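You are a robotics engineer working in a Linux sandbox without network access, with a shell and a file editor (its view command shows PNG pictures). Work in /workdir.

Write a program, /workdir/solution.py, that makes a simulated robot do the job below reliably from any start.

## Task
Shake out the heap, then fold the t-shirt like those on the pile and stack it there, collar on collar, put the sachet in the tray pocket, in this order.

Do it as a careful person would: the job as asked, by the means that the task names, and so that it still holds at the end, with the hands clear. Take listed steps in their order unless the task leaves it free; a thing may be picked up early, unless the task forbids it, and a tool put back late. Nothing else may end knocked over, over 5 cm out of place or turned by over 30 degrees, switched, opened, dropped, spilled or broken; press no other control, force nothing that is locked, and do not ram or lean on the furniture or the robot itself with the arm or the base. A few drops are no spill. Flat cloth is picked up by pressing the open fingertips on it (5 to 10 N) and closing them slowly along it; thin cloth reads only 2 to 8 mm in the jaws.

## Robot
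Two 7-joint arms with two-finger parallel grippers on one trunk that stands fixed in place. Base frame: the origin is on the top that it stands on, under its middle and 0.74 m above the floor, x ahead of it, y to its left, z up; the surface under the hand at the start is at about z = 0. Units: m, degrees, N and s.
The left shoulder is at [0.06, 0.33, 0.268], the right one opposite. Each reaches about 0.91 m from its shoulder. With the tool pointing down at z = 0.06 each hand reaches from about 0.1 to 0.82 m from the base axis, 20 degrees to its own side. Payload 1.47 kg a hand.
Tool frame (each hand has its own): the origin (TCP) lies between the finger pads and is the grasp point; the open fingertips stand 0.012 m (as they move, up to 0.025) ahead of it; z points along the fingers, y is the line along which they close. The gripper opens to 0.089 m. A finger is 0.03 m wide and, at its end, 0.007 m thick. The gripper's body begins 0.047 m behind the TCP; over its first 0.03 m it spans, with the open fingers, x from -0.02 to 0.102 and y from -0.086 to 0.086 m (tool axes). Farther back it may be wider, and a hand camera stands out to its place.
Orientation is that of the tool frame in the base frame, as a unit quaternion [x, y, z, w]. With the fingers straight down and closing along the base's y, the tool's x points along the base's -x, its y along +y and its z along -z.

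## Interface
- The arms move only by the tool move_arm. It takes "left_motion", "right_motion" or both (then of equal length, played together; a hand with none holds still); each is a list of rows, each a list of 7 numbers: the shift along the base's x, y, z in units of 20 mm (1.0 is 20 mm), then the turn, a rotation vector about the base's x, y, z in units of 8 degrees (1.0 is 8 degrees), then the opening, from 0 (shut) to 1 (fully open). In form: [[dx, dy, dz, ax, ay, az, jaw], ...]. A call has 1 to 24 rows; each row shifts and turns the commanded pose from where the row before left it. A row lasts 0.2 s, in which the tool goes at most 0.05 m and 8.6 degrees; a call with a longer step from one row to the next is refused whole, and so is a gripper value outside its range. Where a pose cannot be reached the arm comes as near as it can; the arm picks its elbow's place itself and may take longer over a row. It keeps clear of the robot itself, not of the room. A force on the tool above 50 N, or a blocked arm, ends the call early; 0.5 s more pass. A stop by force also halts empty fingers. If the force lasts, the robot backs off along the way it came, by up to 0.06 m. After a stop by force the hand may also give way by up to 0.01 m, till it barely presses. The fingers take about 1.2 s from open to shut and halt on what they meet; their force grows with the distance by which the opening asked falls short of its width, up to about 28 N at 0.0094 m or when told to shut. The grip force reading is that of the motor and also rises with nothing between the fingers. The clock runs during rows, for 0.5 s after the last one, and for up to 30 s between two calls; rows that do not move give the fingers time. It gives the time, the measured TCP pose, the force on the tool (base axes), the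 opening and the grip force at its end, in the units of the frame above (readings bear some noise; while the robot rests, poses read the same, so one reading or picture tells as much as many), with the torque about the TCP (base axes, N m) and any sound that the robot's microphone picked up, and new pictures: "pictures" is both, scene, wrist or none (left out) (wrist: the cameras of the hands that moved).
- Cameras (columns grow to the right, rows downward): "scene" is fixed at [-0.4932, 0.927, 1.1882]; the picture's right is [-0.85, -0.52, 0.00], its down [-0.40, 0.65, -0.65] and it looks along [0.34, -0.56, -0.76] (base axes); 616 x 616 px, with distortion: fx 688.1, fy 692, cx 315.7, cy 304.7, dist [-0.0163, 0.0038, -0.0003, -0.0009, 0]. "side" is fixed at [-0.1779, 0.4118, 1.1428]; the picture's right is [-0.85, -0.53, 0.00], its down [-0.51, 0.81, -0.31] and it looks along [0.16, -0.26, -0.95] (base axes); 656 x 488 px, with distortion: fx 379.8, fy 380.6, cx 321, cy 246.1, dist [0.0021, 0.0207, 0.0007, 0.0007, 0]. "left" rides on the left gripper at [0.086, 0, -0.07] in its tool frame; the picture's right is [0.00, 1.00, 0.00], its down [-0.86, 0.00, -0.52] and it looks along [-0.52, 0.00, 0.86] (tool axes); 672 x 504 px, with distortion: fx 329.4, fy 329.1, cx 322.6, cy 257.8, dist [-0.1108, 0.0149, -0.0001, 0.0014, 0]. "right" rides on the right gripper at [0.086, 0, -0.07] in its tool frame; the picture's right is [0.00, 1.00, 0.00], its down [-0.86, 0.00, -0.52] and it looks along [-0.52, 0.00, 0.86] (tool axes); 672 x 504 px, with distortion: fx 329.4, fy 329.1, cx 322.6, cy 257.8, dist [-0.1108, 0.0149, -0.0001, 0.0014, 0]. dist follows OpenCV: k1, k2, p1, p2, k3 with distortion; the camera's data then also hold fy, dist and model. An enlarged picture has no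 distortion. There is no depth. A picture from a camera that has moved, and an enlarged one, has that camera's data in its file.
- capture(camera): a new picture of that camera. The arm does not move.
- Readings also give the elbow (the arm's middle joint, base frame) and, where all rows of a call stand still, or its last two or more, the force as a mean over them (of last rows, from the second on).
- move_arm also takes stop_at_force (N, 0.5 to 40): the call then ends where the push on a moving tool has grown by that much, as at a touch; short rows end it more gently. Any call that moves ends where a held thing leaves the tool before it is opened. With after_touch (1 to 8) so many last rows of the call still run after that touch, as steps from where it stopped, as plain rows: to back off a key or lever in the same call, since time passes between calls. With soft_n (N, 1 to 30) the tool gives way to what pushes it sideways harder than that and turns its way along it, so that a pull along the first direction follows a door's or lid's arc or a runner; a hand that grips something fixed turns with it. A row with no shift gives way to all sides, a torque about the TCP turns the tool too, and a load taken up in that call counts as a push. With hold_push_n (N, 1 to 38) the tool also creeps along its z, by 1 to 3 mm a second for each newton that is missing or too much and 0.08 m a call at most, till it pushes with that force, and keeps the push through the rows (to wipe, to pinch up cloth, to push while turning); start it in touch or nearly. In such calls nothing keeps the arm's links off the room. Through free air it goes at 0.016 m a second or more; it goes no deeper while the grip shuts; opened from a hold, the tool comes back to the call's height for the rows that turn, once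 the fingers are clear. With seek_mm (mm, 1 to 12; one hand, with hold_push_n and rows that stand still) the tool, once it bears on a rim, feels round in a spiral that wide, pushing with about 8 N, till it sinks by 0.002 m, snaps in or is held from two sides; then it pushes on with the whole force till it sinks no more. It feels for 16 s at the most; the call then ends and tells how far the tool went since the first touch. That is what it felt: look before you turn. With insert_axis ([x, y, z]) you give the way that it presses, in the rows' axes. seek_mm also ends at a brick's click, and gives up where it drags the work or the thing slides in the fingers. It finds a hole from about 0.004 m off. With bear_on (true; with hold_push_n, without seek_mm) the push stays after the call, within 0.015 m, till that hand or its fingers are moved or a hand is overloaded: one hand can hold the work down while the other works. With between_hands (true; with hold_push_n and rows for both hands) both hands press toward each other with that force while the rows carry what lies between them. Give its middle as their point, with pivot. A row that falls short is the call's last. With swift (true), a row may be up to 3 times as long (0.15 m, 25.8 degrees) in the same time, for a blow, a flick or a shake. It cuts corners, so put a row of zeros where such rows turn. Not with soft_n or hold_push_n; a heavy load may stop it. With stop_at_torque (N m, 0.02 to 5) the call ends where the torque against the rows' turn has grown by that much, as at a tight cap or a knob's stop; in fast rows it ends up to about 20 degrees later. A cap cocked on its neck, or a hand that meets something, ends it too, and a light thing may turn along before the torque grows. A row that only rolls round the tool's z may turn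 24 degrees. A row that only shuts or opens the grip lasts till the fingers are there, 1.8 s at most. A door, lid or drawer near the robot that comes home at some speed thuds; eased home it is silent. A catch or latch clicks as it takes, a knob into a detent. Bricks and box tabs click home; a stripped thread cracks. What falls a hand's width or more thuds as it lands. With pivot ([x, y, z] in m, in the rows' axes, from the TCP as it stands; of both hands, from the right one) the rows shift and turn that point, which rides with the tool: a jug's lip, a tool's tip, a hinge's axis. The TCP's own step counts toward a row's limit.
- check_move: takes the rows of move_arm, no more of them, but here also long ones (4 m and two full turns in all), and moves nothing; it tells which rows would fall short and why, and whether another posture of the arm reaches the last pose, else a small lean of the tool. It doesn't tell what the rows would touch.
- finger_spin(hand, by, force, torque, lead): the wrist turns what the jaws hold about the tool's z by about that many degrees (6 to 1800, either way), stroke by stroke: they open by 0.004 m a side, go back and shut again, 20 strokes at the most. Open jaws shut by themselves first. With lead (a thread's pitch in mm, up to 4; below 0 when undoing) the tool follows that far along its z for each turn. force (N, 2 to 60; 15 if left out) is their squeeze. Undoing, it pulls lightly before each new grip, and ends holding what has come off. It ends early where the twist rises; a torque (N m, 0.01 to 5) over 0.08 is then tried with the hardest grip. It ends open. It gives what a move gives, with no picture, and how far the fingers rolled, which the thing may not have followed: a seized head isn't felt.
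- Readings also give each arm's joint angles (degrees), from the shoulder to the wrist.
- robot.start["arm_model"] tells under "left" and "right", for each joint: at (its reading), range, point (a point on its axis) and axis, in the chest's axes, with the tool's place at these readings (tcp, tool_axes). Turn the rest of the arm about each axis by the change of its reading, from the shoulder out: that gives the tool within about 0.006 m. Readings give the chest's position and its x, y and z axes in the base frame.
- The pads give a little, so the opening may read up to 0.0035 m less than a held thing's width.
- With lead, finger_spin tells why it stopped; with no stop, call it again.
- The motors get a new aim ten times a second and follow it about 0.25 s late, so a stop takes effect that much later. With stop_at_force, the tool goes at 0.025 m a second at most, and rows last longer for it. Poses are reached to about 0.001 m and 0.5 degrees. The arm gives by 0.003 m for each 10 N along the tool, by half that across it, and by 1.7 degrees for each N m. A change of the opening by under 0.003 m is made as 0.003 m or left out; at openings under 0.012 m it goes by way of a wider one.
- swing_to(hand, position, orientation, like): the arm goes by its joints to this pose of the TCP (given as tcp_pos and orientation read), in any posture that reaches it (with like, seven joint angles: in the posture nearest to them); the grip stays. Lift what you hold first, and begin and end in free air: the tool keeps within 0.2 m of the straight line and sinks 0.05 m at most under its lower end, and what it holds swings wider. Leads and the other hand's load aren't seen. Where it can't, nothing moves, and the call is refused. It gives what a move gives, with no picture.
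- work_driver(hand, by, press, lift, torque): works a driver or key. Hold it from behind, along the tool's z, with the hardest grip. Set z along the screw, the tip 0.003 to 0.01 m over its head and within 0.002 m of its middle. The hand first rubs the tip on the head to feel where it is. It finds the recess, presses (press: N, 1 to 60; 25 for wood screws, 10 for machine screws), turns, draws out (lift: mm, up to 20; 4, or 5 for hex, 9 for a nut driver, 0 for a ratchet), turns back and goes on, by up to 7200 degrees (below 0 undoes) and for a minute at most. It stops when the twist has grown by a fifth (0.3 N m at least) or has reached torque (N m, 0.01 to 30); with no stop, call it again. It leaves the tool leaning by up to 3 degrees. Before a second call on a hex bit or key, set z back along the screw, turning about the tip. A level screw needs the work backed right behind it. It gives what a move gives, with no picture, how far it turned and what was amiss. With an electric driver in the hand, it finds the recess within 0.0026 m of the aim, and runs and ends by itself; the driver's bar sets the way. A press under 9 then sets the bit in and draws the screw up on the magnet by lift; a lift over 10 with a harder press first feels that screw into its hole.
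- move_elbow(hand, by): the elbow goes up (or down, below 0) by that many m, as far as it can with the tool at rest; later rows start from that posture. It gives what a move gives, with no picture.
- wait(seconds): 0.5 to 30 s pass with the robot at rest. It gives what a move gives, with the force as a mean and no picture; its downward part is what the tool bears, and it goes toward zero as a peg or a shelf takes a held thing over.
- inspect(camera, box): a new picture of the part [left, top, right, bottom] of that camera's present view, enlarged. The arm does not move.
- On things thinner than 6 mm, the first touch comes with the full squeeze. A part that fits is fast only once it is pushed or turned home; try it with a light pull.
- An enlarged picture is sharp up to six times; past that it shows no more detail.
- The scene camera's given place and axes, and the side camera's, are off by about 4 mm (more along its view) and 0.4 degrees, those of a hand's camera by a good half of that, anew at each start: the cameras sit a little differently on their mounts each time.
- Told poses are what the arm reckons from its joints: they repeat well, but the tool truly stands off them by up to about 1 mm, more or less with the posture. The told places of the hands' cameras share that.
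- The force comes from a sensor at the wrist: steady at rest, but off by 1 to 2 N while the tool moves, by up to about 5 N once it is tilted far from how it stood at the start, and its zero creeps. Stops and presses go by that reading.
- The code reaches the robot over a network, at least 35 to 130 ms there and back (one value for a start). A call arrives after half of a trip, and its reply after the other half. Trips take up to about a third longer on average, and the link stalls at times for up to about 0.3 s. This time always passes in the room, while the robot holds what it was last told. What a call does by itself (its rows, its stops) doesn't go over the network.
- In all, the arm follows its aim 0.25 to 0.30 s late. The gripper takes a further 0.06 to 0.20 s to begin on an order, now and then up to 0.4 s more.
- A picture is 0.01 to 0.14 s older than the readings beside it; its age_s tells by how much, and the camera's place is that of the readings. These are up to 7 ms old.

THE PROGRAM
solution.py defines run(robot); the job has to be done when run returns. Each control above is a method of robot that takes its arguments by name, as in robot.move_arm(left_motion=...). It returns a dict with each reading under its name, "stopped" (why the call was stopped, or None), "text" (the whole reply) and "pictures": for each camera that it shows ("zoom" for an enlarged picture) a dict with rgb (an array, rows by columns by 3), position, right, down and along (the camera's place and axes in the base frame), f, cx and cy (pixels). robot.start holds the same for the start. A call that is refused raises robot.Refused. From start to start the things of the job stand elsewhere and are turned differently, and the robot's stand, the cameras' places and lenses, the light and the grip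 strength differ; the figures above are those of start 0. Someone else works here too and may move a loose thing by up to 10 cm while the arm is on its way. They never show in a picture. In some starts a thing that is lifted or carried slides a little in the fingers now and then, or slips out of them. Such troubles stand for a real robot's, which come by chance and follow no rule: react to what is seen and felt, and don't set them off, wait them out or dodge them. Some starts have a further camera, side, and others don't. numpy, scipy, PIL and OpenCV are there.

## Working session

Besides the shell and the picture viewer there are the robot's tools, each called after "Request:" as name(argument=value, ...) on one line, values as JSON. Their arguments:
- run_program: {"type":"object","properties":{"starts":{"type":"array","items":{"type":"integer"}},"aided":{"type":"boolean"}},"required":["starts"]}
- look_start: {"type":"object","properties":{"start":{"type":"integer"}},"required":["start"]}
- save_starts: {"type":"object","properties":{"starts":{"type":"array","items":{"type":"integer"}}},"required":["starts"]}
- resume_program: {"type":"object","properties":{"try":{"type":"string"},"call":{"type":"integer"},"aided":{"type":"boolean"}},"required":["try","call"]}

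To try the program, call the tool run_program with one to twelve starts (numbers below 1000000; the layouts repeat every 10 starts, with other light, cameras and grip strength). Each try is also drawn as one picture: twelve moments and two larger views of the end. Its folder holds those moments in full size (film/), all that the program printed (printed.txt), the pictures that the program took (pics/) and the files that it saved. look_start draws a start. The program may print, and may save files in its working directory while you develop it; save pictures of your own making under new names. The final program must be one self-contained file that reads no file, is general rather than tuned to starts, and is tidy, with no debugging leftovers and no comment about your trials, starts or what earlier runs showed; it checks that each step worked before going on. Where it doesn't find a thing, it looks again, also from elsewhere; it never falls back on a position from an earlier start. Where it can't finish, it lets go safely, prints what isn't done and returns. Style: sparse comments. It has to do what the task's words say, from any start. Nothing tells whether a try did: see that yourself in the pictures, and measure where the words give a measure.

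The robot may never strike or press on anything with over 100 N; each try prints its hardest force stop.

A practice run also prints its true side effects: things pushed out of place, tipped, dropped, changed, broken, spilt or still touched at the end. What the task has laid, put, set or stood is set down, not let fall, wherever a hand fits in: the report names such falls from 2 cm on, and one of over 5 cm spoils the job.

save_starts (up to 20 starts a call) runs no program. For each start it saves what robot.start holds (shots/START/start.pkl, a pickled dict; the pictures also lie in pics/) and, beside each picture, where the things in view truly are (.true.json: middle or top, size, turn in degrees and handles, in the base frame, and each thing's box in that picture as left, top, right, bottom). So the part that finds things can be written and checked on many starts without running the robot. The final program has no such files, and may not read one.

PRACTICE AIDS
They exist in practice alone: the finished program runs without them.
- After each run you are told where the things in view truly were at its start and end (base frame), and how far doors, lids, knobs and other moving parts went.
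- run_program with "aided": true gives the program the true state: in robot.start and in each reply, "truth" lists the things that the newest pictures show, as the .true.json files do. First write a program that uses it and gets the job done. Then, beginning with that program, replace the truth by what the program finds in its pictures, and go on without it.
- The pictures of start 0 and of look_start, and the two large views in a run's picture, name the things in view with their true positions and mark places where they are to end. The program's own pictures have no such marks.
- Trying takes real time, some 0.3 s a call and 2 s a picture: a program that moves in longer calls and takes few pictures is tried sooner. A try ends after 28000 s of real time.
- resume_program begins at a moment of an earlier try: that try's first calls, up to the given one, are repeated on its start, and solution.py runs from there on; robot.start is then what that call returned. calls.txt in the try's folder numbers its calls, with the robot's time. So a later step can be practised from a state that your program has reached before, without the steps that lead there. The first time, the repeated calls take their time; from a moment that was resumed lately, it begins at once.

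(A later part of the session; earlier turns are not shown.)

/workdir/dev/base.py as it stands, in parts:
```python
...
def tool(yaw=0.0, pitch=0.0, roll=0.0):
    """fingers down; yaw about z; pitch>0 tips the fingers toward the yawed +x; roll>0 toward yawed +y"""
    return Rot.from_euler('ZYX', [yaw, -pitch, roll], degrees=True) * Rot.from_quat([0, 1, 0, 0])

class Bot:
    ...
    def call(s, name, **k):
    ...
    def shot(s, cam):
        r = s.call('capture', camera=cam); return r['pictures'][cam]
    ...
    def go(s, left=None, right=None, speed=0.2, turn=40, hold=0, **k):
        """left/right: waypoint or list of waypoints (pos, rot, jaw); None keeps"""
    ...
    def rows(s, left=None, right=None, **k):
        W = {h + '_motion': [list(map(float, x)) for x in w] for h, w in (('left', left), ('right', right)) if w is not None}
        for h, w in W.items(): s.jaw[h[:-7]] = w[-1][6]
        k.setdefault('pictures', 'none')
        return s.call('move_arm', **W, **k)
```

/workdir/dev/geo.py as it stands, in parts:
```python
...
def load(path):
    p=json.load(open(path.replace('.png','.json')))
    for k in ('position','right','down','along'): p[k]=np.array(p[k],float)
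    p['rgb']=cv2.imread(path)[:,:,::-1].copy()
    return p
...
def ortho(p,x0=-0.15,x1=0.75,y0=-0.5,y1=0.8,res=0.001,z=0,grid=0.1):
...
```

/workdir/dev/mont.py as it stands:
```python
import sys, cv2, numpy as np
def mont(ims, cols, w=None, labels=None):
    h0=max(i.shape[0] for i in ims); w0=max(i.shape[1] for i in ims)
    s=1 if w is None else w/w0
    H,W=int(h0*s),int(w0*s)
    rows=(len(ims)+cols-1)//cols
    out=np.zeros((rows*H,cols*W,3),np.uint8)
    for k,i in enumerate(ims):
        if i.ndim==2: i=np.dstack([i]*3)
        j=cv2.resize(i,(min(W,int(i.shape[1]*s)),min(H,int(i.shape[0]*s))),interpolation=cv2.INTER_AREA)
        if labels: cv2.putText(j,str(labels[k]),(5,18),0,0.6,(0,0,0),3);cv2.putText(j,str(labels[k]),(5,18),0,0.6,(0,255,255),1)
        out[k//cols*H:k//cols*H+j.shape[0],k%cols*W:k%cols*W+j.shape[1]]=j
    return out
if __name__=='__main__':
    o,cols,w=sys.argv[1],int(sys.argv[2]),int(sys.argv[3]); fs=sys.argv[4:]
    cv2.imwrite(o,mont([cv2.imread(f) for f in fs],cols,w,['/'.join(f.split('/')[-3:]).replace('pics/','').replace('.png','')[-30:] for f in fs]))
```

View /workdir/view/a.jpg

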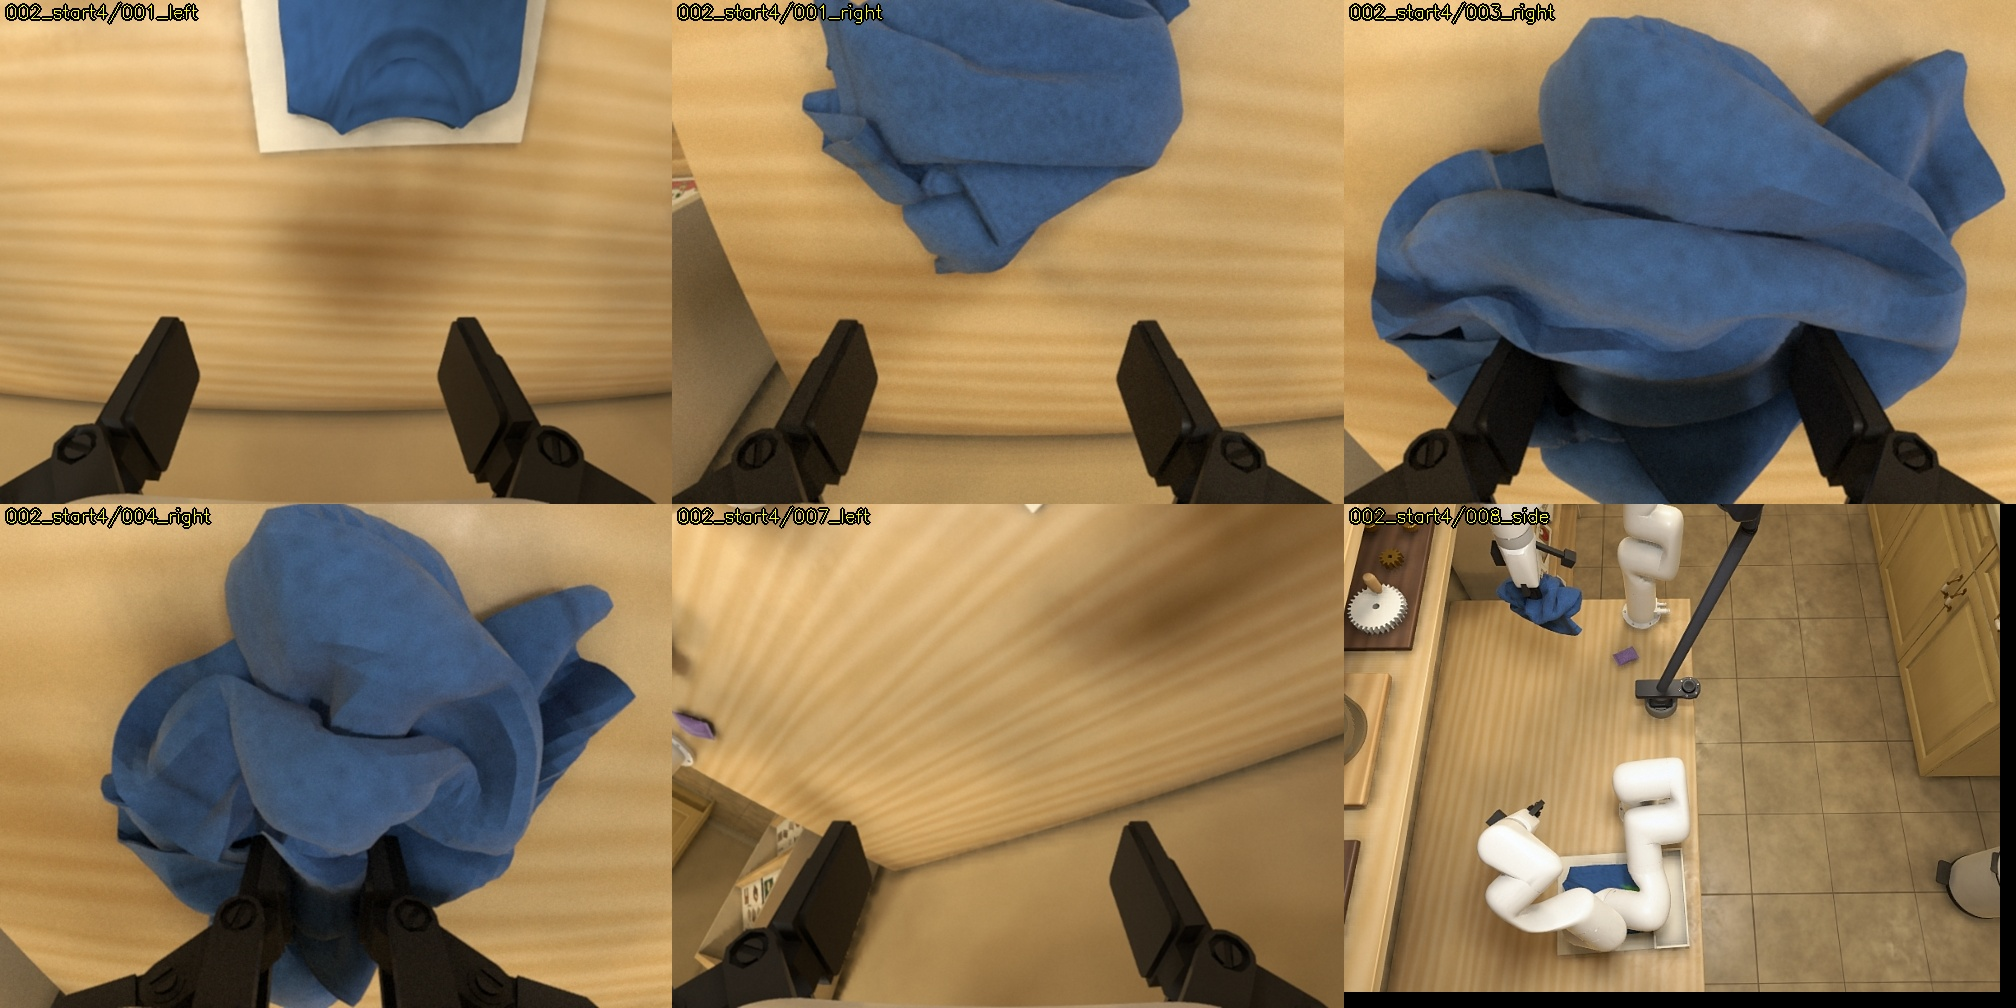

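```bash
cd /workdir; cat > dev/kin.py <<'E'
class Chain:
    """Arm kinematics from the robot's own arm model."""
    def __init__(s, start, hand):
        m = start['arm_model'][hand]; c = np.array(start['chest position'])
        s.q0 = np.array(m['at']); s.lim = np.array(m['range']); s.side = 1 if hand == 'left' else -1
        s.pt = np.array(m['point']) + c; s.ax = np.array(m['axis']); s.ax /= np.linalg.norm(s.ax, axis=1)[:, None]
        s.tcp = np.array(m['tcp']) + c; s.R = Rot.from_matrix(np.array(m['tool_axes']).T).as_matrix()
    def fk(s, q):
        R = np.eye(3); t = np.zeros(3); P = []; A = []
        Ts = Rot.from_rotvec(s.ax * np.radians(np.asarray(q) - s.q0)[:, None]).as_matrix()
        for p, a, T in zip(s.pt, s.ax, Ts):
            P.append(R @ p + t); A.append(R @ a)
            t = t + R @ (p - T @ p); R = R @ T
        return R @ s.tcp + t, R @ s.R, np.array(P), np.array(A)
    def ik(s, p, R, q=None, swivel=0.0, iters=60):
        p = np.asarray(p, float); M = R.as_matrix()
        if q is None:
            w = p - 0.2 * M[:, 2] - s.pt[0]
            seeds = [np.array([-s.side * np.degrees(np.arctan2(w[1], w[0])), -10, 0, 110, 0, 70, j7]) for j7 in (0, -120, 120)]
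        else: seeds = [np.array(q, float)]
        best = None
        for q in seeds:
            for i in range(iters):
                x, X, P, A = s.fk(q)
                e = np.r_[p - x, 0.3 * Rot.from_matrix(M @ X.T).as_rotvec(), 0.01 * np.radians(swivel - q[2])]
                J = np.vstack([np.cross(A, x - P).T, 0.3 * A.T, 0.01 * np.eye(7)[2]])
                d = np.degrees(np.linalg.solve(J.T @ J + 1e-5 * np.eye(7), J.T @ e))
                q = np.clip(q + d * min(1, 20 / (np.abs(d).max() + 1e-9)), s.lim[:, 0] + 2, s.lim[:, 1] - 2)
                if np.abs(d).max() < 0.02: break
            cost = np.linalg.norm(e[:6]) + 2e-6 * np.abs(q[[4, 6]]).sum()
            if best is None or cost < best[0]: best = cost, q, np.linalg.norm(e[:6])
        return best[1], best[2]
E
cat > dev/t1.py <<'E'
exec(open('dev/base.py').read()); exec(open('dev/kin.py').read()); exec(open('dev/geo.py').read())
np.set_printoptions(precision=3,suppress=True,linewidth=200)
st=pickle.load(open('shots/4/start.pkl','rb'))
C={h:Chain(st,h) for h in ('left','right')}
E
python3 - <<'E'
exec(open('dev/t1.py').read())
print(C['left'].fk([41.4, -70.1, -50.9, 138.7, -47.5, 97.8, -169.8]))
print(C['right'].fk([72.2, -15.5, -15.0, 87.1, -4.1, 108.3, -123.5]))
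for h,p,R in [('left',[.3,.52,.25],tool(180)),('left',[.27,.57,.06],tool(180)),('left',[.27,.57,.06],tool(180,45)),('left',[.27,.57,.06],tool(180,70)),('left',[.27,.57,.06],tool(90,0,60)),('left',[.27,.57,.06],tool(-90,0,-60)),('left',[.15,.67,.06],tool(-90,60)),('left',[0,.55,.03],tool(180)),('left',[.07,-.15,.02],tool(-90)),('left',[.6,-.15,.02],tool(-90)),('left',[.17,.15,.02],tool(-90)),('left',[.25,.2,.55],tool(-90)),('left',[.35,.2,.55],tool(-90,0,60)),('left',[.6,.2,.5],tool(-90,0,60)),('right',[.27,.48,.06],tool(90,45)),('right',[.27,.48,.06],tool(90,0))]:
    q,e=C[h].ik(p,R); x,X,P,A=C[h].fk(q); print(h,p,X[:,2],q.round(),round(e,4),P[3],P[5])
E
```

```text
(array([0.301, 0.519, 0.251]), array([[-1.   ,  0.001,  0.   ],
       [ 0.001,  1.   ,  0.001],
       [-0.   ,  0.001, -1.   ]]), array([[ 0.06 ,  0.33 ,  0.268],
       [ 0.06 ,  0.33 ,  0.268],
       [-0.147,  0.512,  0.368],
       [-0.111,  0.535,  0.399],
       [ 0.226,  0.532,  0.497],
       [ 0.226,  0.532,  0.497],
       [ 0.301,  0.519,  0.4  ]]), array([[ 0.   ,  0.   , -1.   ],
       [ 0.661,  0.75 ,  0.   ],
       [ 0.705, -0.622, -0.34 ],
       [ 0.219,  0.648, -0.73 ],
       [-0.975,  0.177, -0.136],
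       [ 0.178,  0.984,  0.001],
       [-0.   , -0.001,  1.   ]]))
(array([ 0.276, -0.051,  0.495]), array([[-1.   ,  0.001, -0.005],
       [ 0.001,  1.   , -0.006],
       [ 0.005, -0.006, -1.   ]]), array([[ 0.06 , -0.33 ,  0.268],
       [ 0.06 , -0.33 ,  0.268],
       [ 0.036, -0.404,  0.55 ],
       [ 0.064, -0.362,  0.564],
       [ 0.236, -0.113,  0.742],
       [ 0.236, -0.113,  0.742],
       [ 0.277, -0.05 ,  0.645]]), array([[ 0.   ,  0.   ,  1.   ],
       [-0.952,  0.306,  0.   ],
       [-0.082, -0.254,  0.964],
       [-0.843,  0.533,  0.069],
       [ 0.526,  0.793,  0.306],
       [-0.834,  0.552,  0.001],
       [-0.005, -0.006, -1.   ]]))
left [0.3, 0.52, 0.25] [-0.  0. -1.] [-38. -34.  -0. 144.   0.  70. -38.] 0.0 [-0.033  0.257  0.541] [0.24  0.473 0.497]
left [0.27, 0.57, 0.06] [-0.  0. -1.] [-49.  -9.  -0. 159.   0.  30. -49.] 0.0 [0.064 0.334 0.566] [0.22  0.513 0.307]
left [0.27, 0.57, 0.06] [-0.707  0.    -0.707] [-33.  19.  -0. 128. -23.  75. -18.] 0.0 [0.181 0.408 0.529] [0.393 0.546 0.286]
left [0.27, 0.57, 0.06] [-0.94   0.    -0.342] [-28.  39.  -0. 109. -26.  99. -15.] 0.0 [0.258 0.435 0.463] [0.477 0.551 0.214]
left [0.27, 0.57, 0.06] [-0.866 -0.    -0.5  ] [ -30.   31.    0.  117.  -25.   89. -105.] 0.0 [0.229 0.426 0.493] [0.447 0.55  0.247]
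left [0.27, 0.57, 0.06] [-0.866  0.    -0.5  ] [-30.  31.  -0. 117. -25.  89.  75.] 0.0 [0.229 0.426 0.493] [0.447 0.55  0.247]
left [0.15, 0.67, 0.06] [-0.    -0.866 -0.5  ] [-81.  42.  -0.  96.   8. 102.   6.] 0.0 [0.097 0.562 0.451] [0.142 0.846 0.249]
left [0, 0.55, 0.03] [-0. -0. -1.] [-105.  -21.   -0.  177.    0.   23. -105.] 0.0 [0.074 0.277 0.561] [0.02  0.477 0.277]
left [0.07, -0.15, 0.02] [-0. -0. -1.] [ 89.  22.  -0. 126.   0.  31. 173.] 0.0295 [0.063 0.17  0.519] [ 0.068 -0.074  0.267]
left [0.6, -0.15, 0.02] [ 0. -0. -1.] [ 42.  75.  -0.  32.   0.  73. 132.] 0.0 [0.282 0.133 0.294] [ 0.543 -0.099  0.267]
left [0.17, 0.15, 0.02] [ 0.017 -0.027 -0.999] [ 59. -22.   0. 179.   0.  21. 149.] 0.0215 [0.029 0.38  0.56 ] [0.135 0.207 0.273]
left [0.25, 0.2, 0.55] [-0. -0. -1.] [ 34. -29.   0.  87.   0. 122. 124.] 0.0 [-0.019  0.384  0.55 ] [0.187 0.243 0.797]
left [0.35, 0.2, 0.55] [ 0.866 -0.    -0.5  ] [ 51. -58.   0. 132. -47.  67. 145.] 0.0 [-0.078  0.503  0.467] [0.114 0.262 0.635]
left [0.6, 0.2, 0.5] [ 0.866 -0.    -0.5  ] [ 15. -18.   0. 119. -35.  24. 130.] 0.0 [0.019 0.341 0.563] [0.357 0.249 0.573]
right [0.27, 0.48, 0.06] [-0.     0.707 -0.707] [ 76.  69.  -0.  55.  40.  16. 131.] 0.0 [ 0.132 -0.047  0.326] [0.212 0.271 0.2  ]
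right [0.27, 0.48, 0.06] [ 0.004  0.015 -1.   ] [ 75.  87.   0.   5.  -0.  87. 165.] 0.1095 [ 0.134 -0.044  0.233] [0.221 0.29  0.301]
```

```bash
cd /workdir; python3 - <<'E'
import sys; sys.path.insert(0,'dev')
from geo import *; from mont import mont
ims=[ortho(load(f'shots/{i}/pics/000_right.png'),x0=0.15,x1=0.85,y0=-0.5,y1=0.2,res=0.0018) for i in range(10)]
cv2.imwrite('view/a.jpg',mont(ims,5,labels=list(range(10))))
E
```

```text
(no output)
```

View /workdir/view/a.jpg

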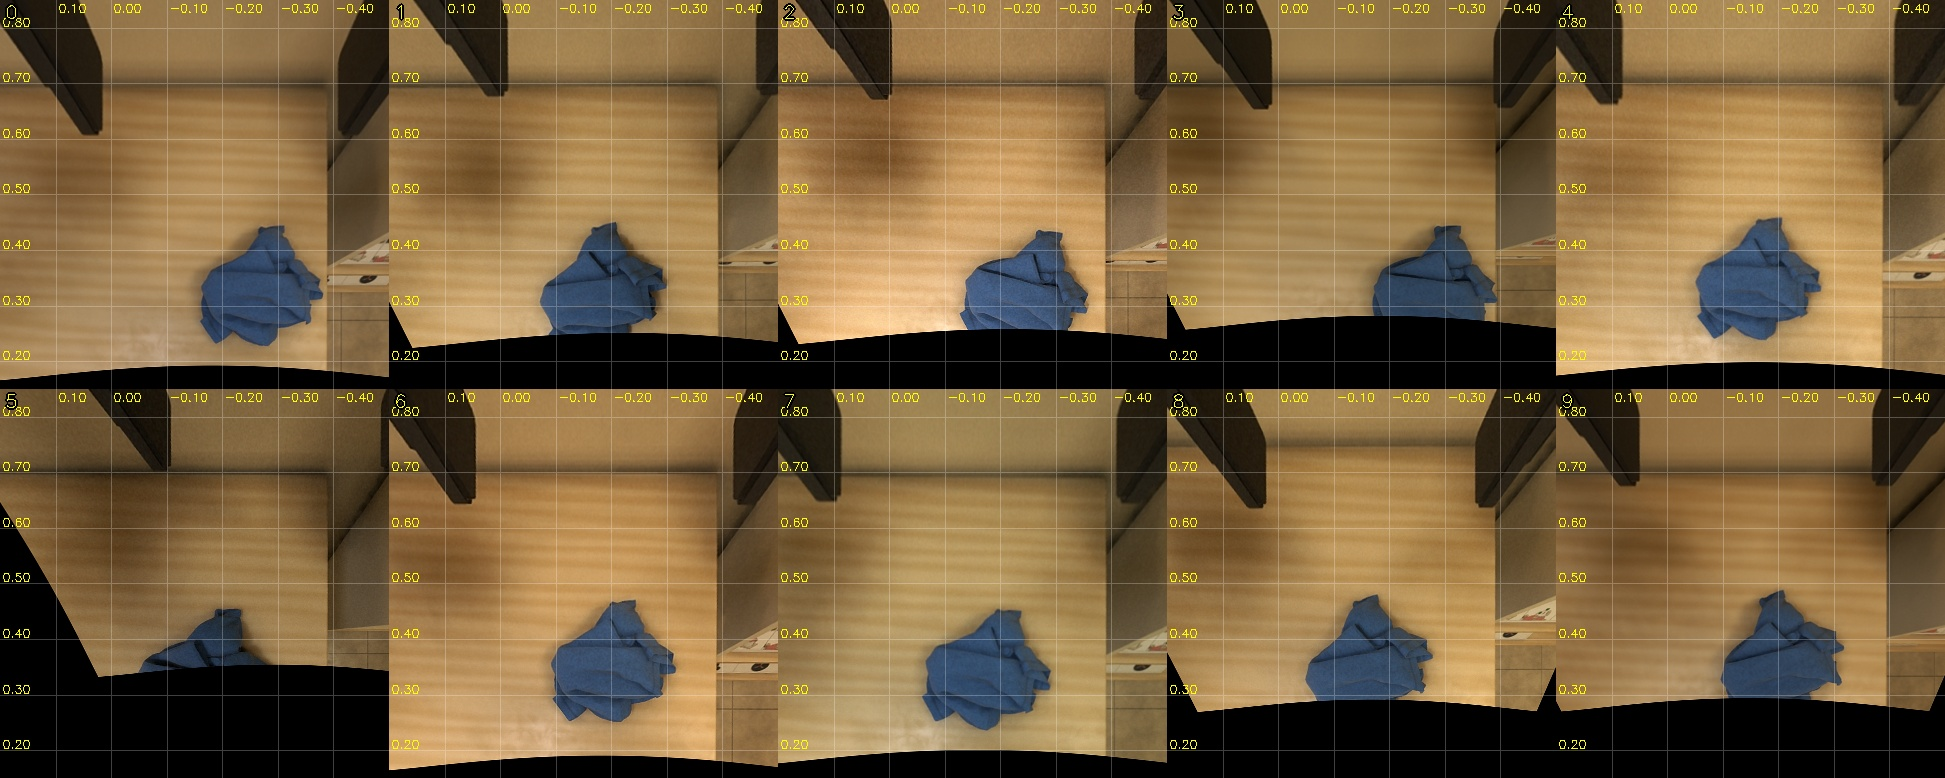

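```bash
cd /workdir; cat >> dev/base.py <<'E'
    def swing(s, h, p, R, swivel=0.0):
        if not hasattr(s, 'C'): s.C = {k: Chain(s.robot.start if 'arm_model' in s.robot.start else pickle.load(open('/workdir/shots/4/start.pkl', 'rb')), k) for k in ('left', 'right')}
        q, e = s.C[h].ik(p, R, swivel=swivel)
        return s.call('swing_to', hand=h, position=[float(x) for x in p], orientation=[float(x) for x in R.as_quat()], like=[float(x) for x in q])
    def aim(s, target, dist, yaw, tilt):
        """tool pose whose camera looks at target from dist, tilted from straight down toward yaw"""
        R = tool(yaw, tilt - 31.2); M = R.as_matrix()
        along = M @ np.array([-0.518, 0, 0.855])
        return np.array(target) - dist * along - M @ np.array([0.086, 0, -0.07]), R
E
cat > dev/mk.sh <<'E'
#!/bin/bash
cat /workdir/dev/base.py /workdir/dev/kin.py - > /workdir/solution.py
E
dev/mk.sh <<'E'

def run(robot):
    b = Bot(robot)
    c = np.array([0.345, -0.165, 0.02])
    b.swing('left', [0.35, 0.35, 0.25], tool(180))
    b.swing('right', [0.33, -0.2, 0.3], tool(180))
    for yaw, tilt, d in [(180, 0, 0.27), (180, 35, 0.24), (90, 40, 0.24), (-90, 40, 0.24), (0, 40, 0.24)]:
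        p, R = b.aim(c, d, yaw, tilt)
        try:
            b.swing('right', p, R); b.shot('right')
        except robot.Refused as e: print(e)
    b.swing('right', [0.3, -0.25, 0.3], tool(180))
    p, R = b.aim([0.12, 0.57, 0.03], 0.36, 180, 10); b.swing('left', p, R); b.shot('left')
    p, R = b.aim([0.15, 0.57, 0.03], 0.3, 180, 60); b.swing('left', p, R); b.shot('left')
    b.swing('left', [0.42, 0.25, 0.1], tool(180))
    for j in (1.0, 0.7, 0.5, 0.3, 0.0):
        b.go(left=([0.42, 0.25, 0.04], tool(180), j), hold=5)
        b.go(left=([0.42, 0.25, 0.0], tool(180), j), speed=0.02, stop_at_force=3)
        b.go(left=([0.42, 0.25, 0.04], tool(180), j))
    b.go(left=([0.42, 0.25, 0.025], tool(180), 0.5), hold=4)
    b.rows(left=[[0,0,0,0,0,0,0.5]] * 5, hold_push_n=6)
    b.rows(left=[[0,0,0,0,0,0,j] for j in (0.4, 0.3, 0.2, 0.1, 0)], hold_push_n=6)
    print(b.r['text'])
    b.go(left=([0.42, 0.25, 0.25], tool(180), 1.0))
    b.swing('left', [0.4, 0.3, 0.3], tool(180, 0, 0)); b.shot('left')
    p, R = b.aim([0.0, 0.0, 0.45], 0.45, -150, 95); 
    try: b.swing('left', p, R); b.shot('left')
    except robot.Refused as e: print(e)
    p, R = b.aim([0.6, -0.1, 0.5], 0.6, -40, 115); 
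    try: b.swing('left', p, R); b.shot('left')
    except robot.Refused as e: print(e)
E
```

```text
(no output)
```

Request:
run_program(starts=[4])

```text
start 4: the program ran to its end; ended at 64 s after 42 calls; force stops 0; side effects: none; picture: runs/003_start4/film.png
truly, at the start (base frame, m): blue t-shirt middle [0.336, -0.162, 0.028], its own corners (two of the hem, then the upper outer ends) [[0.272, -0.146, 0.002], [0.304, -0.233, 0.002], [0.335, -0.259, 0.001], [0.289, -0.081, 0.001]], the middle of its top edge [0.436, -0.179, 0.002], 20% lying open; sachet middle [0.11, -0.163, 0.011], turned -64.0 degrees; tray pocket top [-0.014, 0.571, 0.008], turned 93.0 degrees; crank wheel middle [0.434, 0.2, 0.775], turned -90.0 degrees; lid board middle [0.519, 0.135, 0.746], turned -90.0 degrees
truly, at the end (base frame, m): blue t-shirt middle [0.336, -0.162, 0.028], its own corners (two of the hem, then the upper outer ends) [[0.272, -0.146, 0.002], [0.304, -0.233, 0.002], [0.335, -0.259, 0.001], [0.289, -0.081, 0.001]], the middle of its top edge [0.436, -0.179, 0.002], 20% lying open; sachet middle [0.11, -0.163, 0.011], turned -64.0 degrees; tray pocket top [-0.014, 0.571, 0.008], turned 93.0 degrees; crank wheel middle [0.434, 0.2, 0.775], turned -90.0 degrees; lid board middle [0.519, 0.135, 0.746], turned -90.0 degrees; churn stand middle [0.469, 0.41, 0.812], turned -90.0 degrees
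 0.0] q=[11.6, 3.3, 0.7, 149.9, 0.6, 26.8, 11.4]
#31 move_arm t=49.9 real=2.2 stop=None
     l [0.4199, 0.2502, 0.0398] w=0.0 g=22.4 F=[0.1, -0.2, -0.1] q=[11.9, 3.3, 0.7, 150.0, -0.5, 26.7, 13.1]
#32 move_arm t=51.6 real=2.9 stop=stopped in row 6 (left hand): the force on the tool changed by as much as was asked; the commanded pose now lies on the row's line, as far along as the tool got
     l [0.4202, 0.2501, 0.0247] w=0.0 g=22.3 F=[-0.1, 0.0, 0.5] q=[11.8, 6.2, 0.7, 150.0, -0.6, 23.7, 13.2]
#33 move_arm t=52.4 real=1.0 stop=None
     l [0.42, 0.2502, 0.04] w=0.0 g=22.3 F=[-0.1, -0.1, -0.1] q=[11.8, 3.2, 0.7, 150.1, -0.5, 26.6, 13.1]
#34 move_arm t=54.0 real=1.6 stop=None
     l [0.4192, 0.2501, 0.0248] w=0.0439 g=0.1 F=[0.0, 0.1, -0.2] q=[11.6, 6.1, 0.8, 150.0, 0.7, 24.2, 11.8]
#35 move_arm t=55.5 real=1.7 stop=None
     l [0.4193, 0.25, 0.0239] w=0.0445 g=0.8 F=[-2.8, -0.1, 5.4] q=[11.7, 6.3, 0.8, 150.0, 0.2, 23.9, 12.3]
#36 move_arm t=58.7 real=4.7 stop=None
     l [0.4203, 0.2503, 0.0245] w=0.0 g=11.8 F=[-0.2, 2.1, 5.7] q=[11.7, 6.3, 0.7, 150.0, -0.1, 23.8, 12.4]
t: 58.7
left_tcp_pos: [0.4203, 0.2503, 0.0245]
left_orientation: [1.0, -0.001, 0.0, 0.0]
left_ft_force: [-0.2, 2.1, 5.7]
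left_mean force: [-0.59, 2.3, 5.94]
left_moment: [0.07, -0.06, 0.04]
left_gripper_width: 0.0
left_grip_force: 11.8
left_joint angles: [11.7, 6.3, 0.7, 150.0, -0.1, 23.8, 12.4]
left_elbow: [0.1419, 0.312, 0.5541]
right_tcp_pos: [0.3002, -0.2502, 0.3002]
right_orientation: [1.0, 0.0, 0.001, 0.0]
right_ft_force: [0.3, 0.6, 0.0]
right_mean force: [0.32, 0.62, 0.03]
right_moment: [-0.1, 0.05, 0.0]
right_gripper_width: 0.0887
right_grip_force: 0.0
right_joint angles: [17.9, -45.6, 0.4, 142.4, 0.2, 83.1, 18.1]
right_elbow: [-0.105, -0.3829, 0.5101]
left joints allow a turn about the tool's z of: [190.0, -170.0]
chest position: [-0.0001, 0.0001, 0.268]
chest axes: [[1.0, 0.0, 0.0001], [0.0, 1.0, 0.0001], [-0.0001, -0.0001, 1.0]]
#37 move_arm t=60.6 real=2.0 stop=None
     l [0.4187, 0.2493, 0.249] w=0.0887 g=0.0 F=[-0.1, 0.1, 0.0] q=[11.3, -20.4, 1.1, 133.9, 0.6, 66.6, 12.3]
#38 swing_to t=61.7 real=1.8 stop=None
     l [0.3995, 0.3001, 0.3004] w=0.0887 g=0.1 F=[-0.1, -0.1, -0.2] q=[4.7, -26.9, 0.2, 130.6, 0.3, 76.4, 5.0]
#39 capture t=None real=1.0 stop=None
#40 swing_to t=63.7 real=2.3 stop=None
     l [0.3012, 0.1736, 0.4574] w=0.0887 g=0.0 F=[0.3, 0.0, 0.2] q=[4.0, -3.1, -2.8, 97.8, 42.3, 136.4, 48.9]
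#41 capture t=None real=1.3 stop=None
it found no way there; nothing moved
```

```bash
cd /workdir; cut -c1-150 runs/003_start4/printed.txt | head -62; R=runs/003_start4/pics; ls $R/*.png; python3 dev/mont.py view/a.jpg 3 672 $(ls $R/*.png | tail -n +5)
```

```text
#1 swing_to t=3.4 real=3.5 stop=None
     l [0.3499, 0.3503, 0.2498] w=0.0887 g=0.1 F=[0.0, 0.0, -0.1] q=[-3.5, -37.2, -0.5, 146.0, -0.2, 71.0, -3.9]
#2 swing_to t=7.3 real=3.6 stop=None
     r [0.3297, -0.2, 0.2997] w=0.0887 g=0.0 F=[0.0, 0.6, -0.1] q=[23.2, -35.6, 1.9, 136.8, 1.1, 78.8, 24.6]
#3 swing_to t=9.0 real=3.0 stop=None
     r [0.3078, -0.1648, 0.1852] w=0.0887 g=0.0 F=[0.4, 0.2, 0.4] q=[46.7, -52.3, -1.7, 172.7, -35.4, 42.2, 68.3]
#4 capture t=None real=1.1 stop=None
#5 swing_to t=10.7 real=2.0 stop=None
     r [0.3922, -0.1646, 0.1526] w=0.0887 g=0.0 F=[0.0, 0.4, -0.5] q=[25.8, -10.3, -0.2, 140.6, 2.1, 53.3, 24.3]
#6 capture t=None real=1.2 stop=None
#7 swing_to t=13.0 real=2.7 stop=None
     r [0.3448, -0.2233, 0.1473] w=0.0887 g=0.1 F=[0.4, 0.5, 0.5] q=[14.2, -28.9, 1.4, 158.9, 12.2, 48.1, 97.6]
#8 capture t=None real=1.7 stop=None
#9 swing_to t=16.6 real=3.4 stop=None
     r [0.3451, -0.1058, 0.1478] w=0.0887 g=0.0 F=[0.4, 0.2, 0.0] q=[41.5, -9.7, 0.1, 140.6, -7.9, 55.3, -43.6]
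#10 capture t=None real=1.2 stop=None
#11 swing_to t=19.2 real=2.7 stop=None
     r [0.2861, -0.1655, 0.1478] w=0.0887 g=0.0 F=[0.5, 0.5, 0.1] q=[40.8, -39.5, -1.6, 166.5, -8.8, 46.4, -134.9]
#12 capture t=None real=2.0 stop=None
#13 swing_to t=23.0 real=2.9 stop=None
     r [0.3002, -0.2503, 0.3004] w=0.0887 g=0.1 F=[0.3, 0.4, 0.2] q=[17.9, -45.7, 0.4, 142.4, 0.2, 83.1, 18.2]
#14 swing_to t=25.5 real=2.6 stop=None
     l [0.1274, 0.5701, 0.2881] w=0.0887 g=0.0 F=[0.1, 0.2, -0.2] q=[-89.6, -48.7, -3.5, 148.2, 19.0, 81.8, -94.9]
#15 capture t=None real=1.6 stop=None
#16 swing_to t=27.8 real=2.3 stop=None
     l [0.3009, 0.5701, 0.1595] w=0.0887 g=0.1 F=[0.2, 0.0, 0.1] q=[-38.3, -0.8, 3.9, 129.5, -16.3, 76.4, -27.1]
#17 capture t=None real=1.6 stop=None
#18 swing_to t=29.9 real=2.0 stop=None
     l [0.4205, 0.2493, 0.1003] w=0.0887 g=0.2 F=[0.2, 0.2, 0.0] q=[12.4, -6.6, 0.2, 147.7, 0.1, 39.1, 12.3]
#19 move_arm t=31.8 real=1.9 stop=None
     l [0.4191, 0.251, 0.0393] w=0.0887 g=0.1 F=[0.1, -0.1, 0.0] q=[12.2, 3.2, 0.2, 150.2, 0.2, 26.5, 12.5]
#20 move_arm t=34.1 real=2.8 stop=stopped in row 9 (left hand): the force on the tool changed by as much as was asked; the commanded pose now lies on 
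     l [0.4203, 0.2499, 0.0125] w=0.0887 g=0.0 F=[0.3, 0.0, 0.8] q=[12.3, 8.6, 0.2, 150.0, 0.0, 21.3, 12.6]
#21 move_arm t=34.9 real=0.8 stop=None
     l [0.4195, 0.2503, 0.04] w=0.0887 g=0.1 F=[0.0, 0.1, 0.0] q=[12.2, 3.1, 0.3, 150.2, 0.1, 26.5, 12.6]
#22 move_arm t=36.7 real=1.6 stop=None
     l [0.4199, 0.2503, 0.04] w=0.0619 g=0.0 F=[-0.2, 0.1, 0.0] q=[12.2, 3.4, 0.3, 149.7, -0.2, 27.2, 12.3]
#23 move_arm t=38.6 real=1.6 stop=stopped in row 7 (left hand): the force on the tool changed by as much as was asked; the commanded pose now lies on 
     l [0.4202, 0.2502, 0.0211] w=0.0619 g=0.1 F=[-0.2, 0.2, 0.9] q=[12.2, 7.1, 0.3, 149.7, -0.2, 23.5, 12.3]
#24 move_arm t=39.4 real=1.7 stop=None
     l [0.4193, 0.2502, 0.0391] w=0.0619 g=0.1 F=[-0.1, 0.0, -0.2] q=[12.1, 3.2, 0.4, 150.3, 0.1, 26.3, 12.5]
#25 move_arm t=41.2 real=1.6 stop=None
     l [0.4206, 0.2496, 0.0405] w=0.0449 g=0.1 F=[-0.1, 0.0, 0.0] q=[12.3, 3.1, 0.3, 150.1, -1.0, 26.5, 13.6]
#26 move_arm t=43.1 real=2.0 stop=stopped in row 7 (left hand): the force on the tool changed by as much as was asked; the commanded pose now lies on 
     l [0.4207, 0.249, 0.0238] w=0.0449 g=0.1 F=[0.1, 0.1, 0.7] q=[12.2, 6.5, 0.4, 149.8, -0.6, 23.7, 13.3]
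#27 move_arm t=43.8 real=0.9 stop=None
     l [0.4197, 0.2502, 0.0394] w=0.0449 g=0.0 F=[0.0, -0.1, 0.0] q=[11.8, 3.3, 0.6, 149.9, 0.6, 26.8, 12.0]
#28 move_arm t=45.6 real=2.9 stop=None
     l [0.4197, 0.25, 0.0407] w=0.0269 g=0.0 F=[0.1, 0.0, 0.0] q=[12.1, 3.1, 0.5, 150.0, -0.5, 26.9, 13.1]
#29 move_arm t=47.4 real=2.1 stop=stopped in row 6 (left hand): the force on the tool changed by as much as was asked; the commanded pose now lies on 
     l [0.4198, 0.2497, 0.0253] w=0.0269 g=0.1 F=[-0.1, 0.1, 0.8] q=[12.0, 6.1, 0.5, 150.0, -0.5, 23.9, 13.2]
#30 move_arm t=48.1 real=1.0 stop=None
     l [0.4204, 0.2505, 0.0399] w=0.0269 g=0.0 F=[0.3, -0.3, 0.0] q=[11.6, 3.3, 0.7, 149.9, 0.6, 26.8, 11.4]
#31 move_arm t=49.9 real=2.2 stop=None
     l [0.4199, 0.2502, 0.0398] w=0.0 g=22.4 F=[0.1, -0.2, -0.1] q=[11.9, 3.3, 0.7, 150.0, -0.5, 26.7, 13.1]
#32 move_arm t=51.6 real=2.9 stop=stopped in row 6 (left hand): the force on the tool changed by as much as was asked; the commanded pose now lies on 
     l [0.4202, 0.2501, 0.0247] w=0.0 g=22.3 F=[-0.1, 0.0, 0.5] q=[11.8, 6.2, 0.7, 150.0, -0.6, 23.7, 13.2]
#33 move_arm t=52.4 real=1.0 stop=None
     l [0.42, 0.2502, 0.04] w=0.0 g=22.3 F=[-0.1, -0.1, -0.1] q=[11.8, 3.2, 0.7, 150.1, -0.5, 26.6, 13.1]
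#34 move_arm t=54.0 real=1.6 stop=None
     l [0.4192, 0.2501, 0.0248] w=0.0439 g=0.1 F=[0.0, 0.1, -0.2] q=[11.6, 6.1, 0.8, 150.0, 0.7, 24.2, 11.8]
#35 move_arm t=55.5 real=1.7 stop=None
runs/003_start4/pics/000_left.png
runs/003_start4/pics/000_right.png
runs/003_start4/pics/000_scene.png
runs/003_start4/pics/000_side.png
runs/003_start4/pics/005_right.png
runs/003_start4/pics/007_right.png
runs/003_start4/pics/010_right.png
runs/003_start4/pics/012_right.png
runs/003_start4/pics/015_right.png
runs/003_start4/pics/019_left.png
runs/003_start4/pics/021_left.png
runs/003_start4/pics/049_left.png
runs/003_start4/pics/051_left.png
```

View /workdir/view/a.jpg

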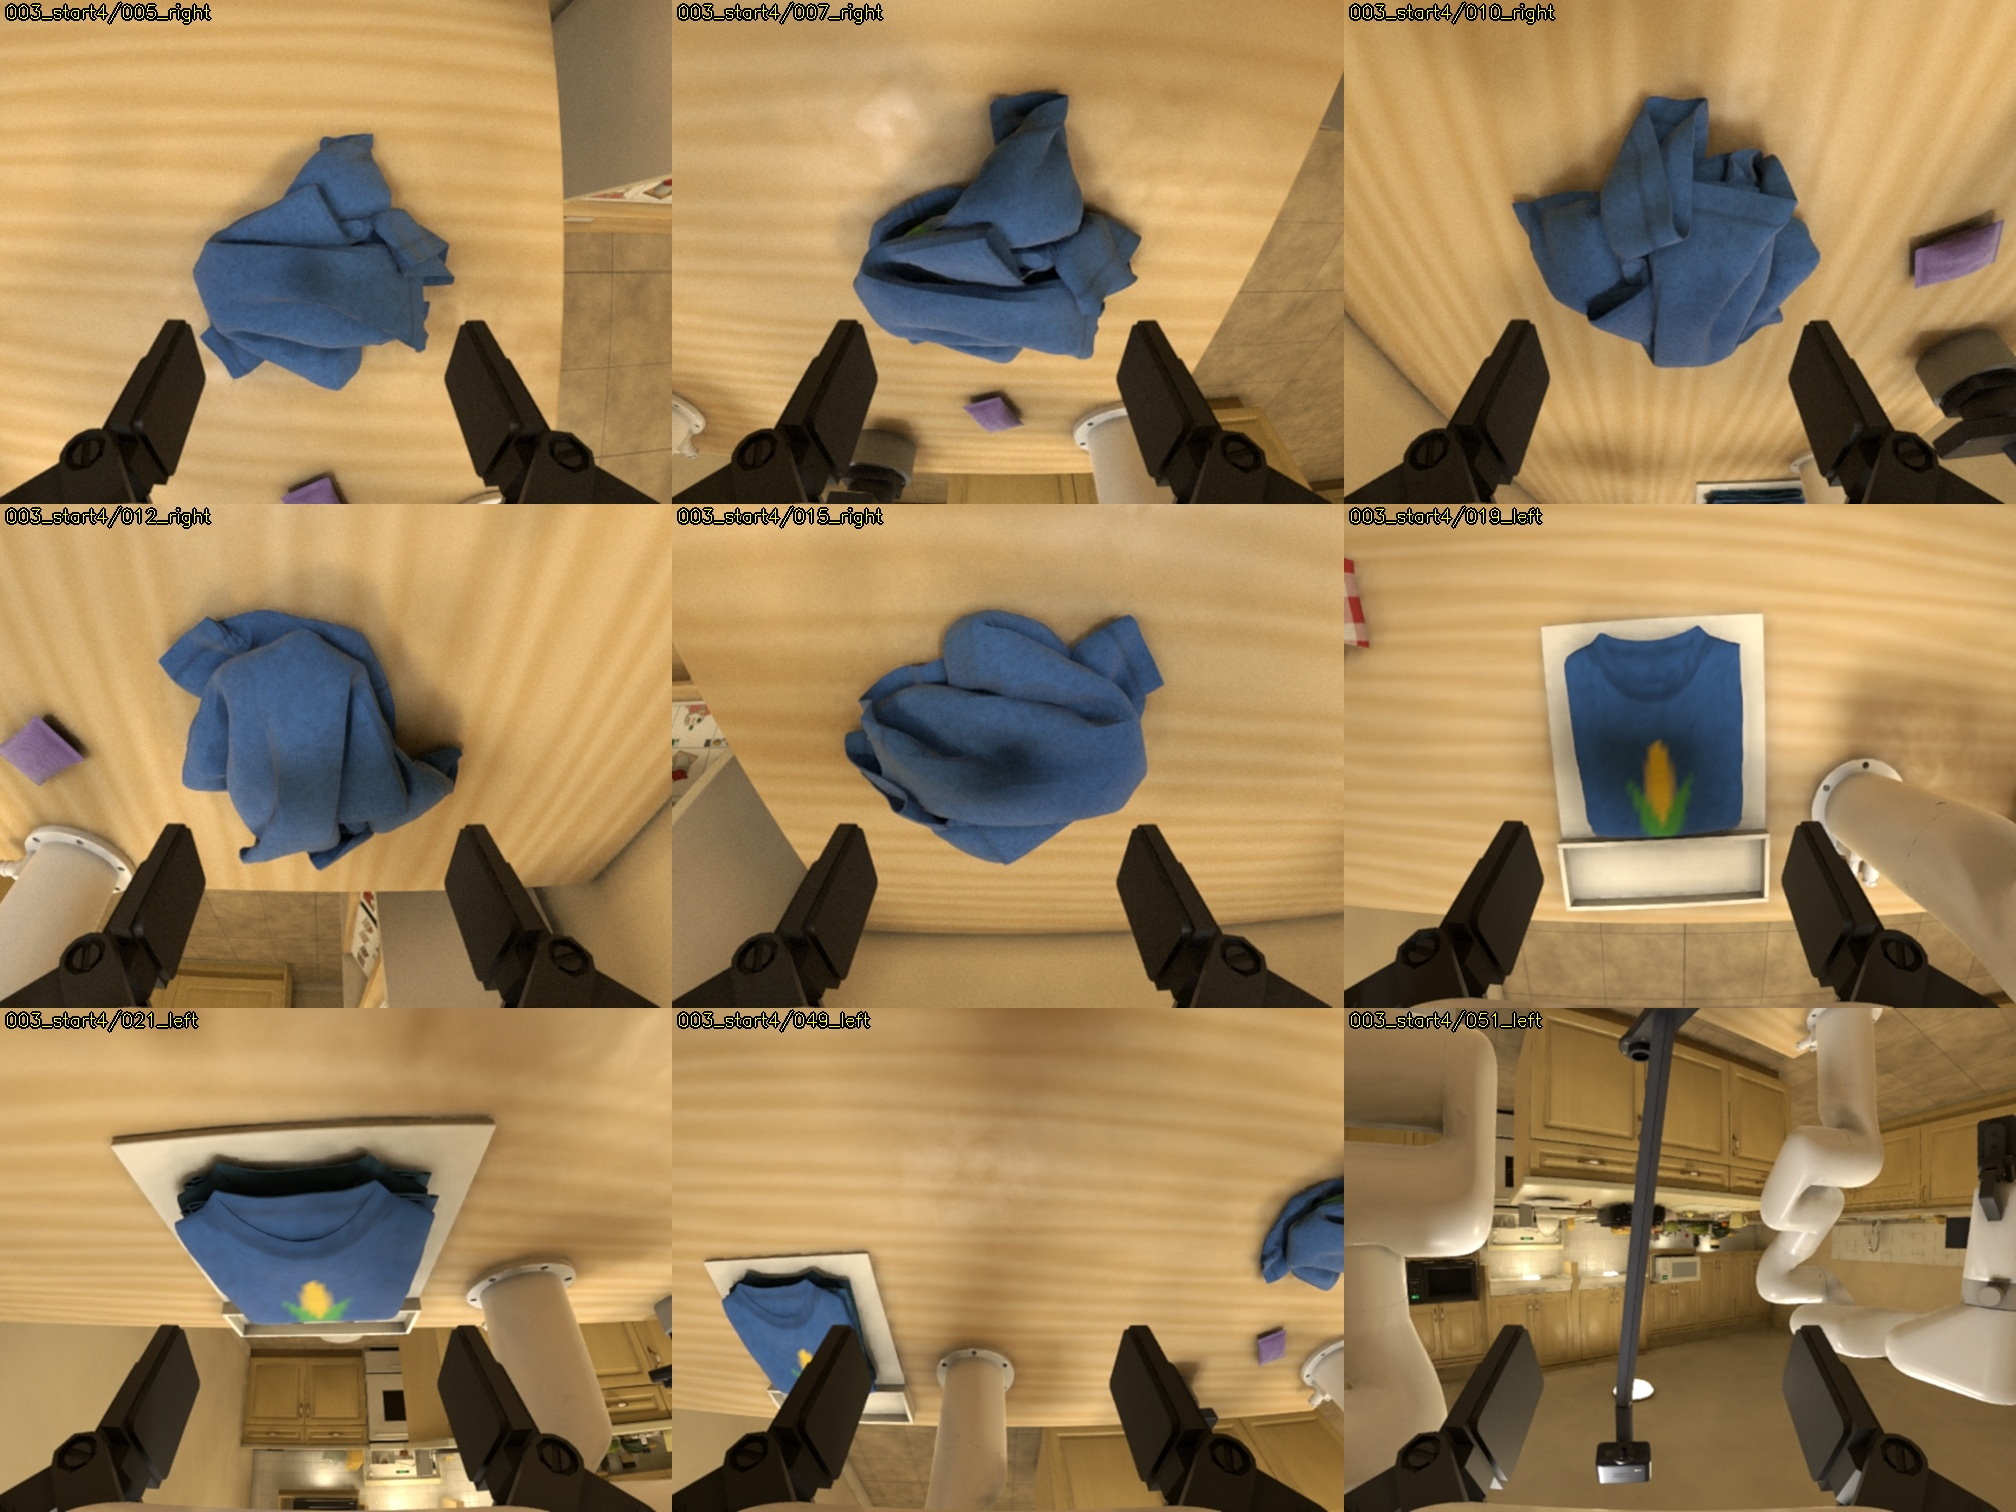

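```bash
cd /workdir; python3 - <<'E'
import sys; sys.path.insert(0,'dev')
from geo import *; from mont import mont
ims=[ortho(load(f'runs/003_start4/pics/{n}_right.png'),x0=0.2,x1=0.5,y0=-0.32,y1=-0.02,res=0.0005,z=0.012,grid=0.02) for n in ('005','010','015')]
cv2.imwrite('view/a.jpg',mont(ims,3))
E
```

```text
(no output)
```

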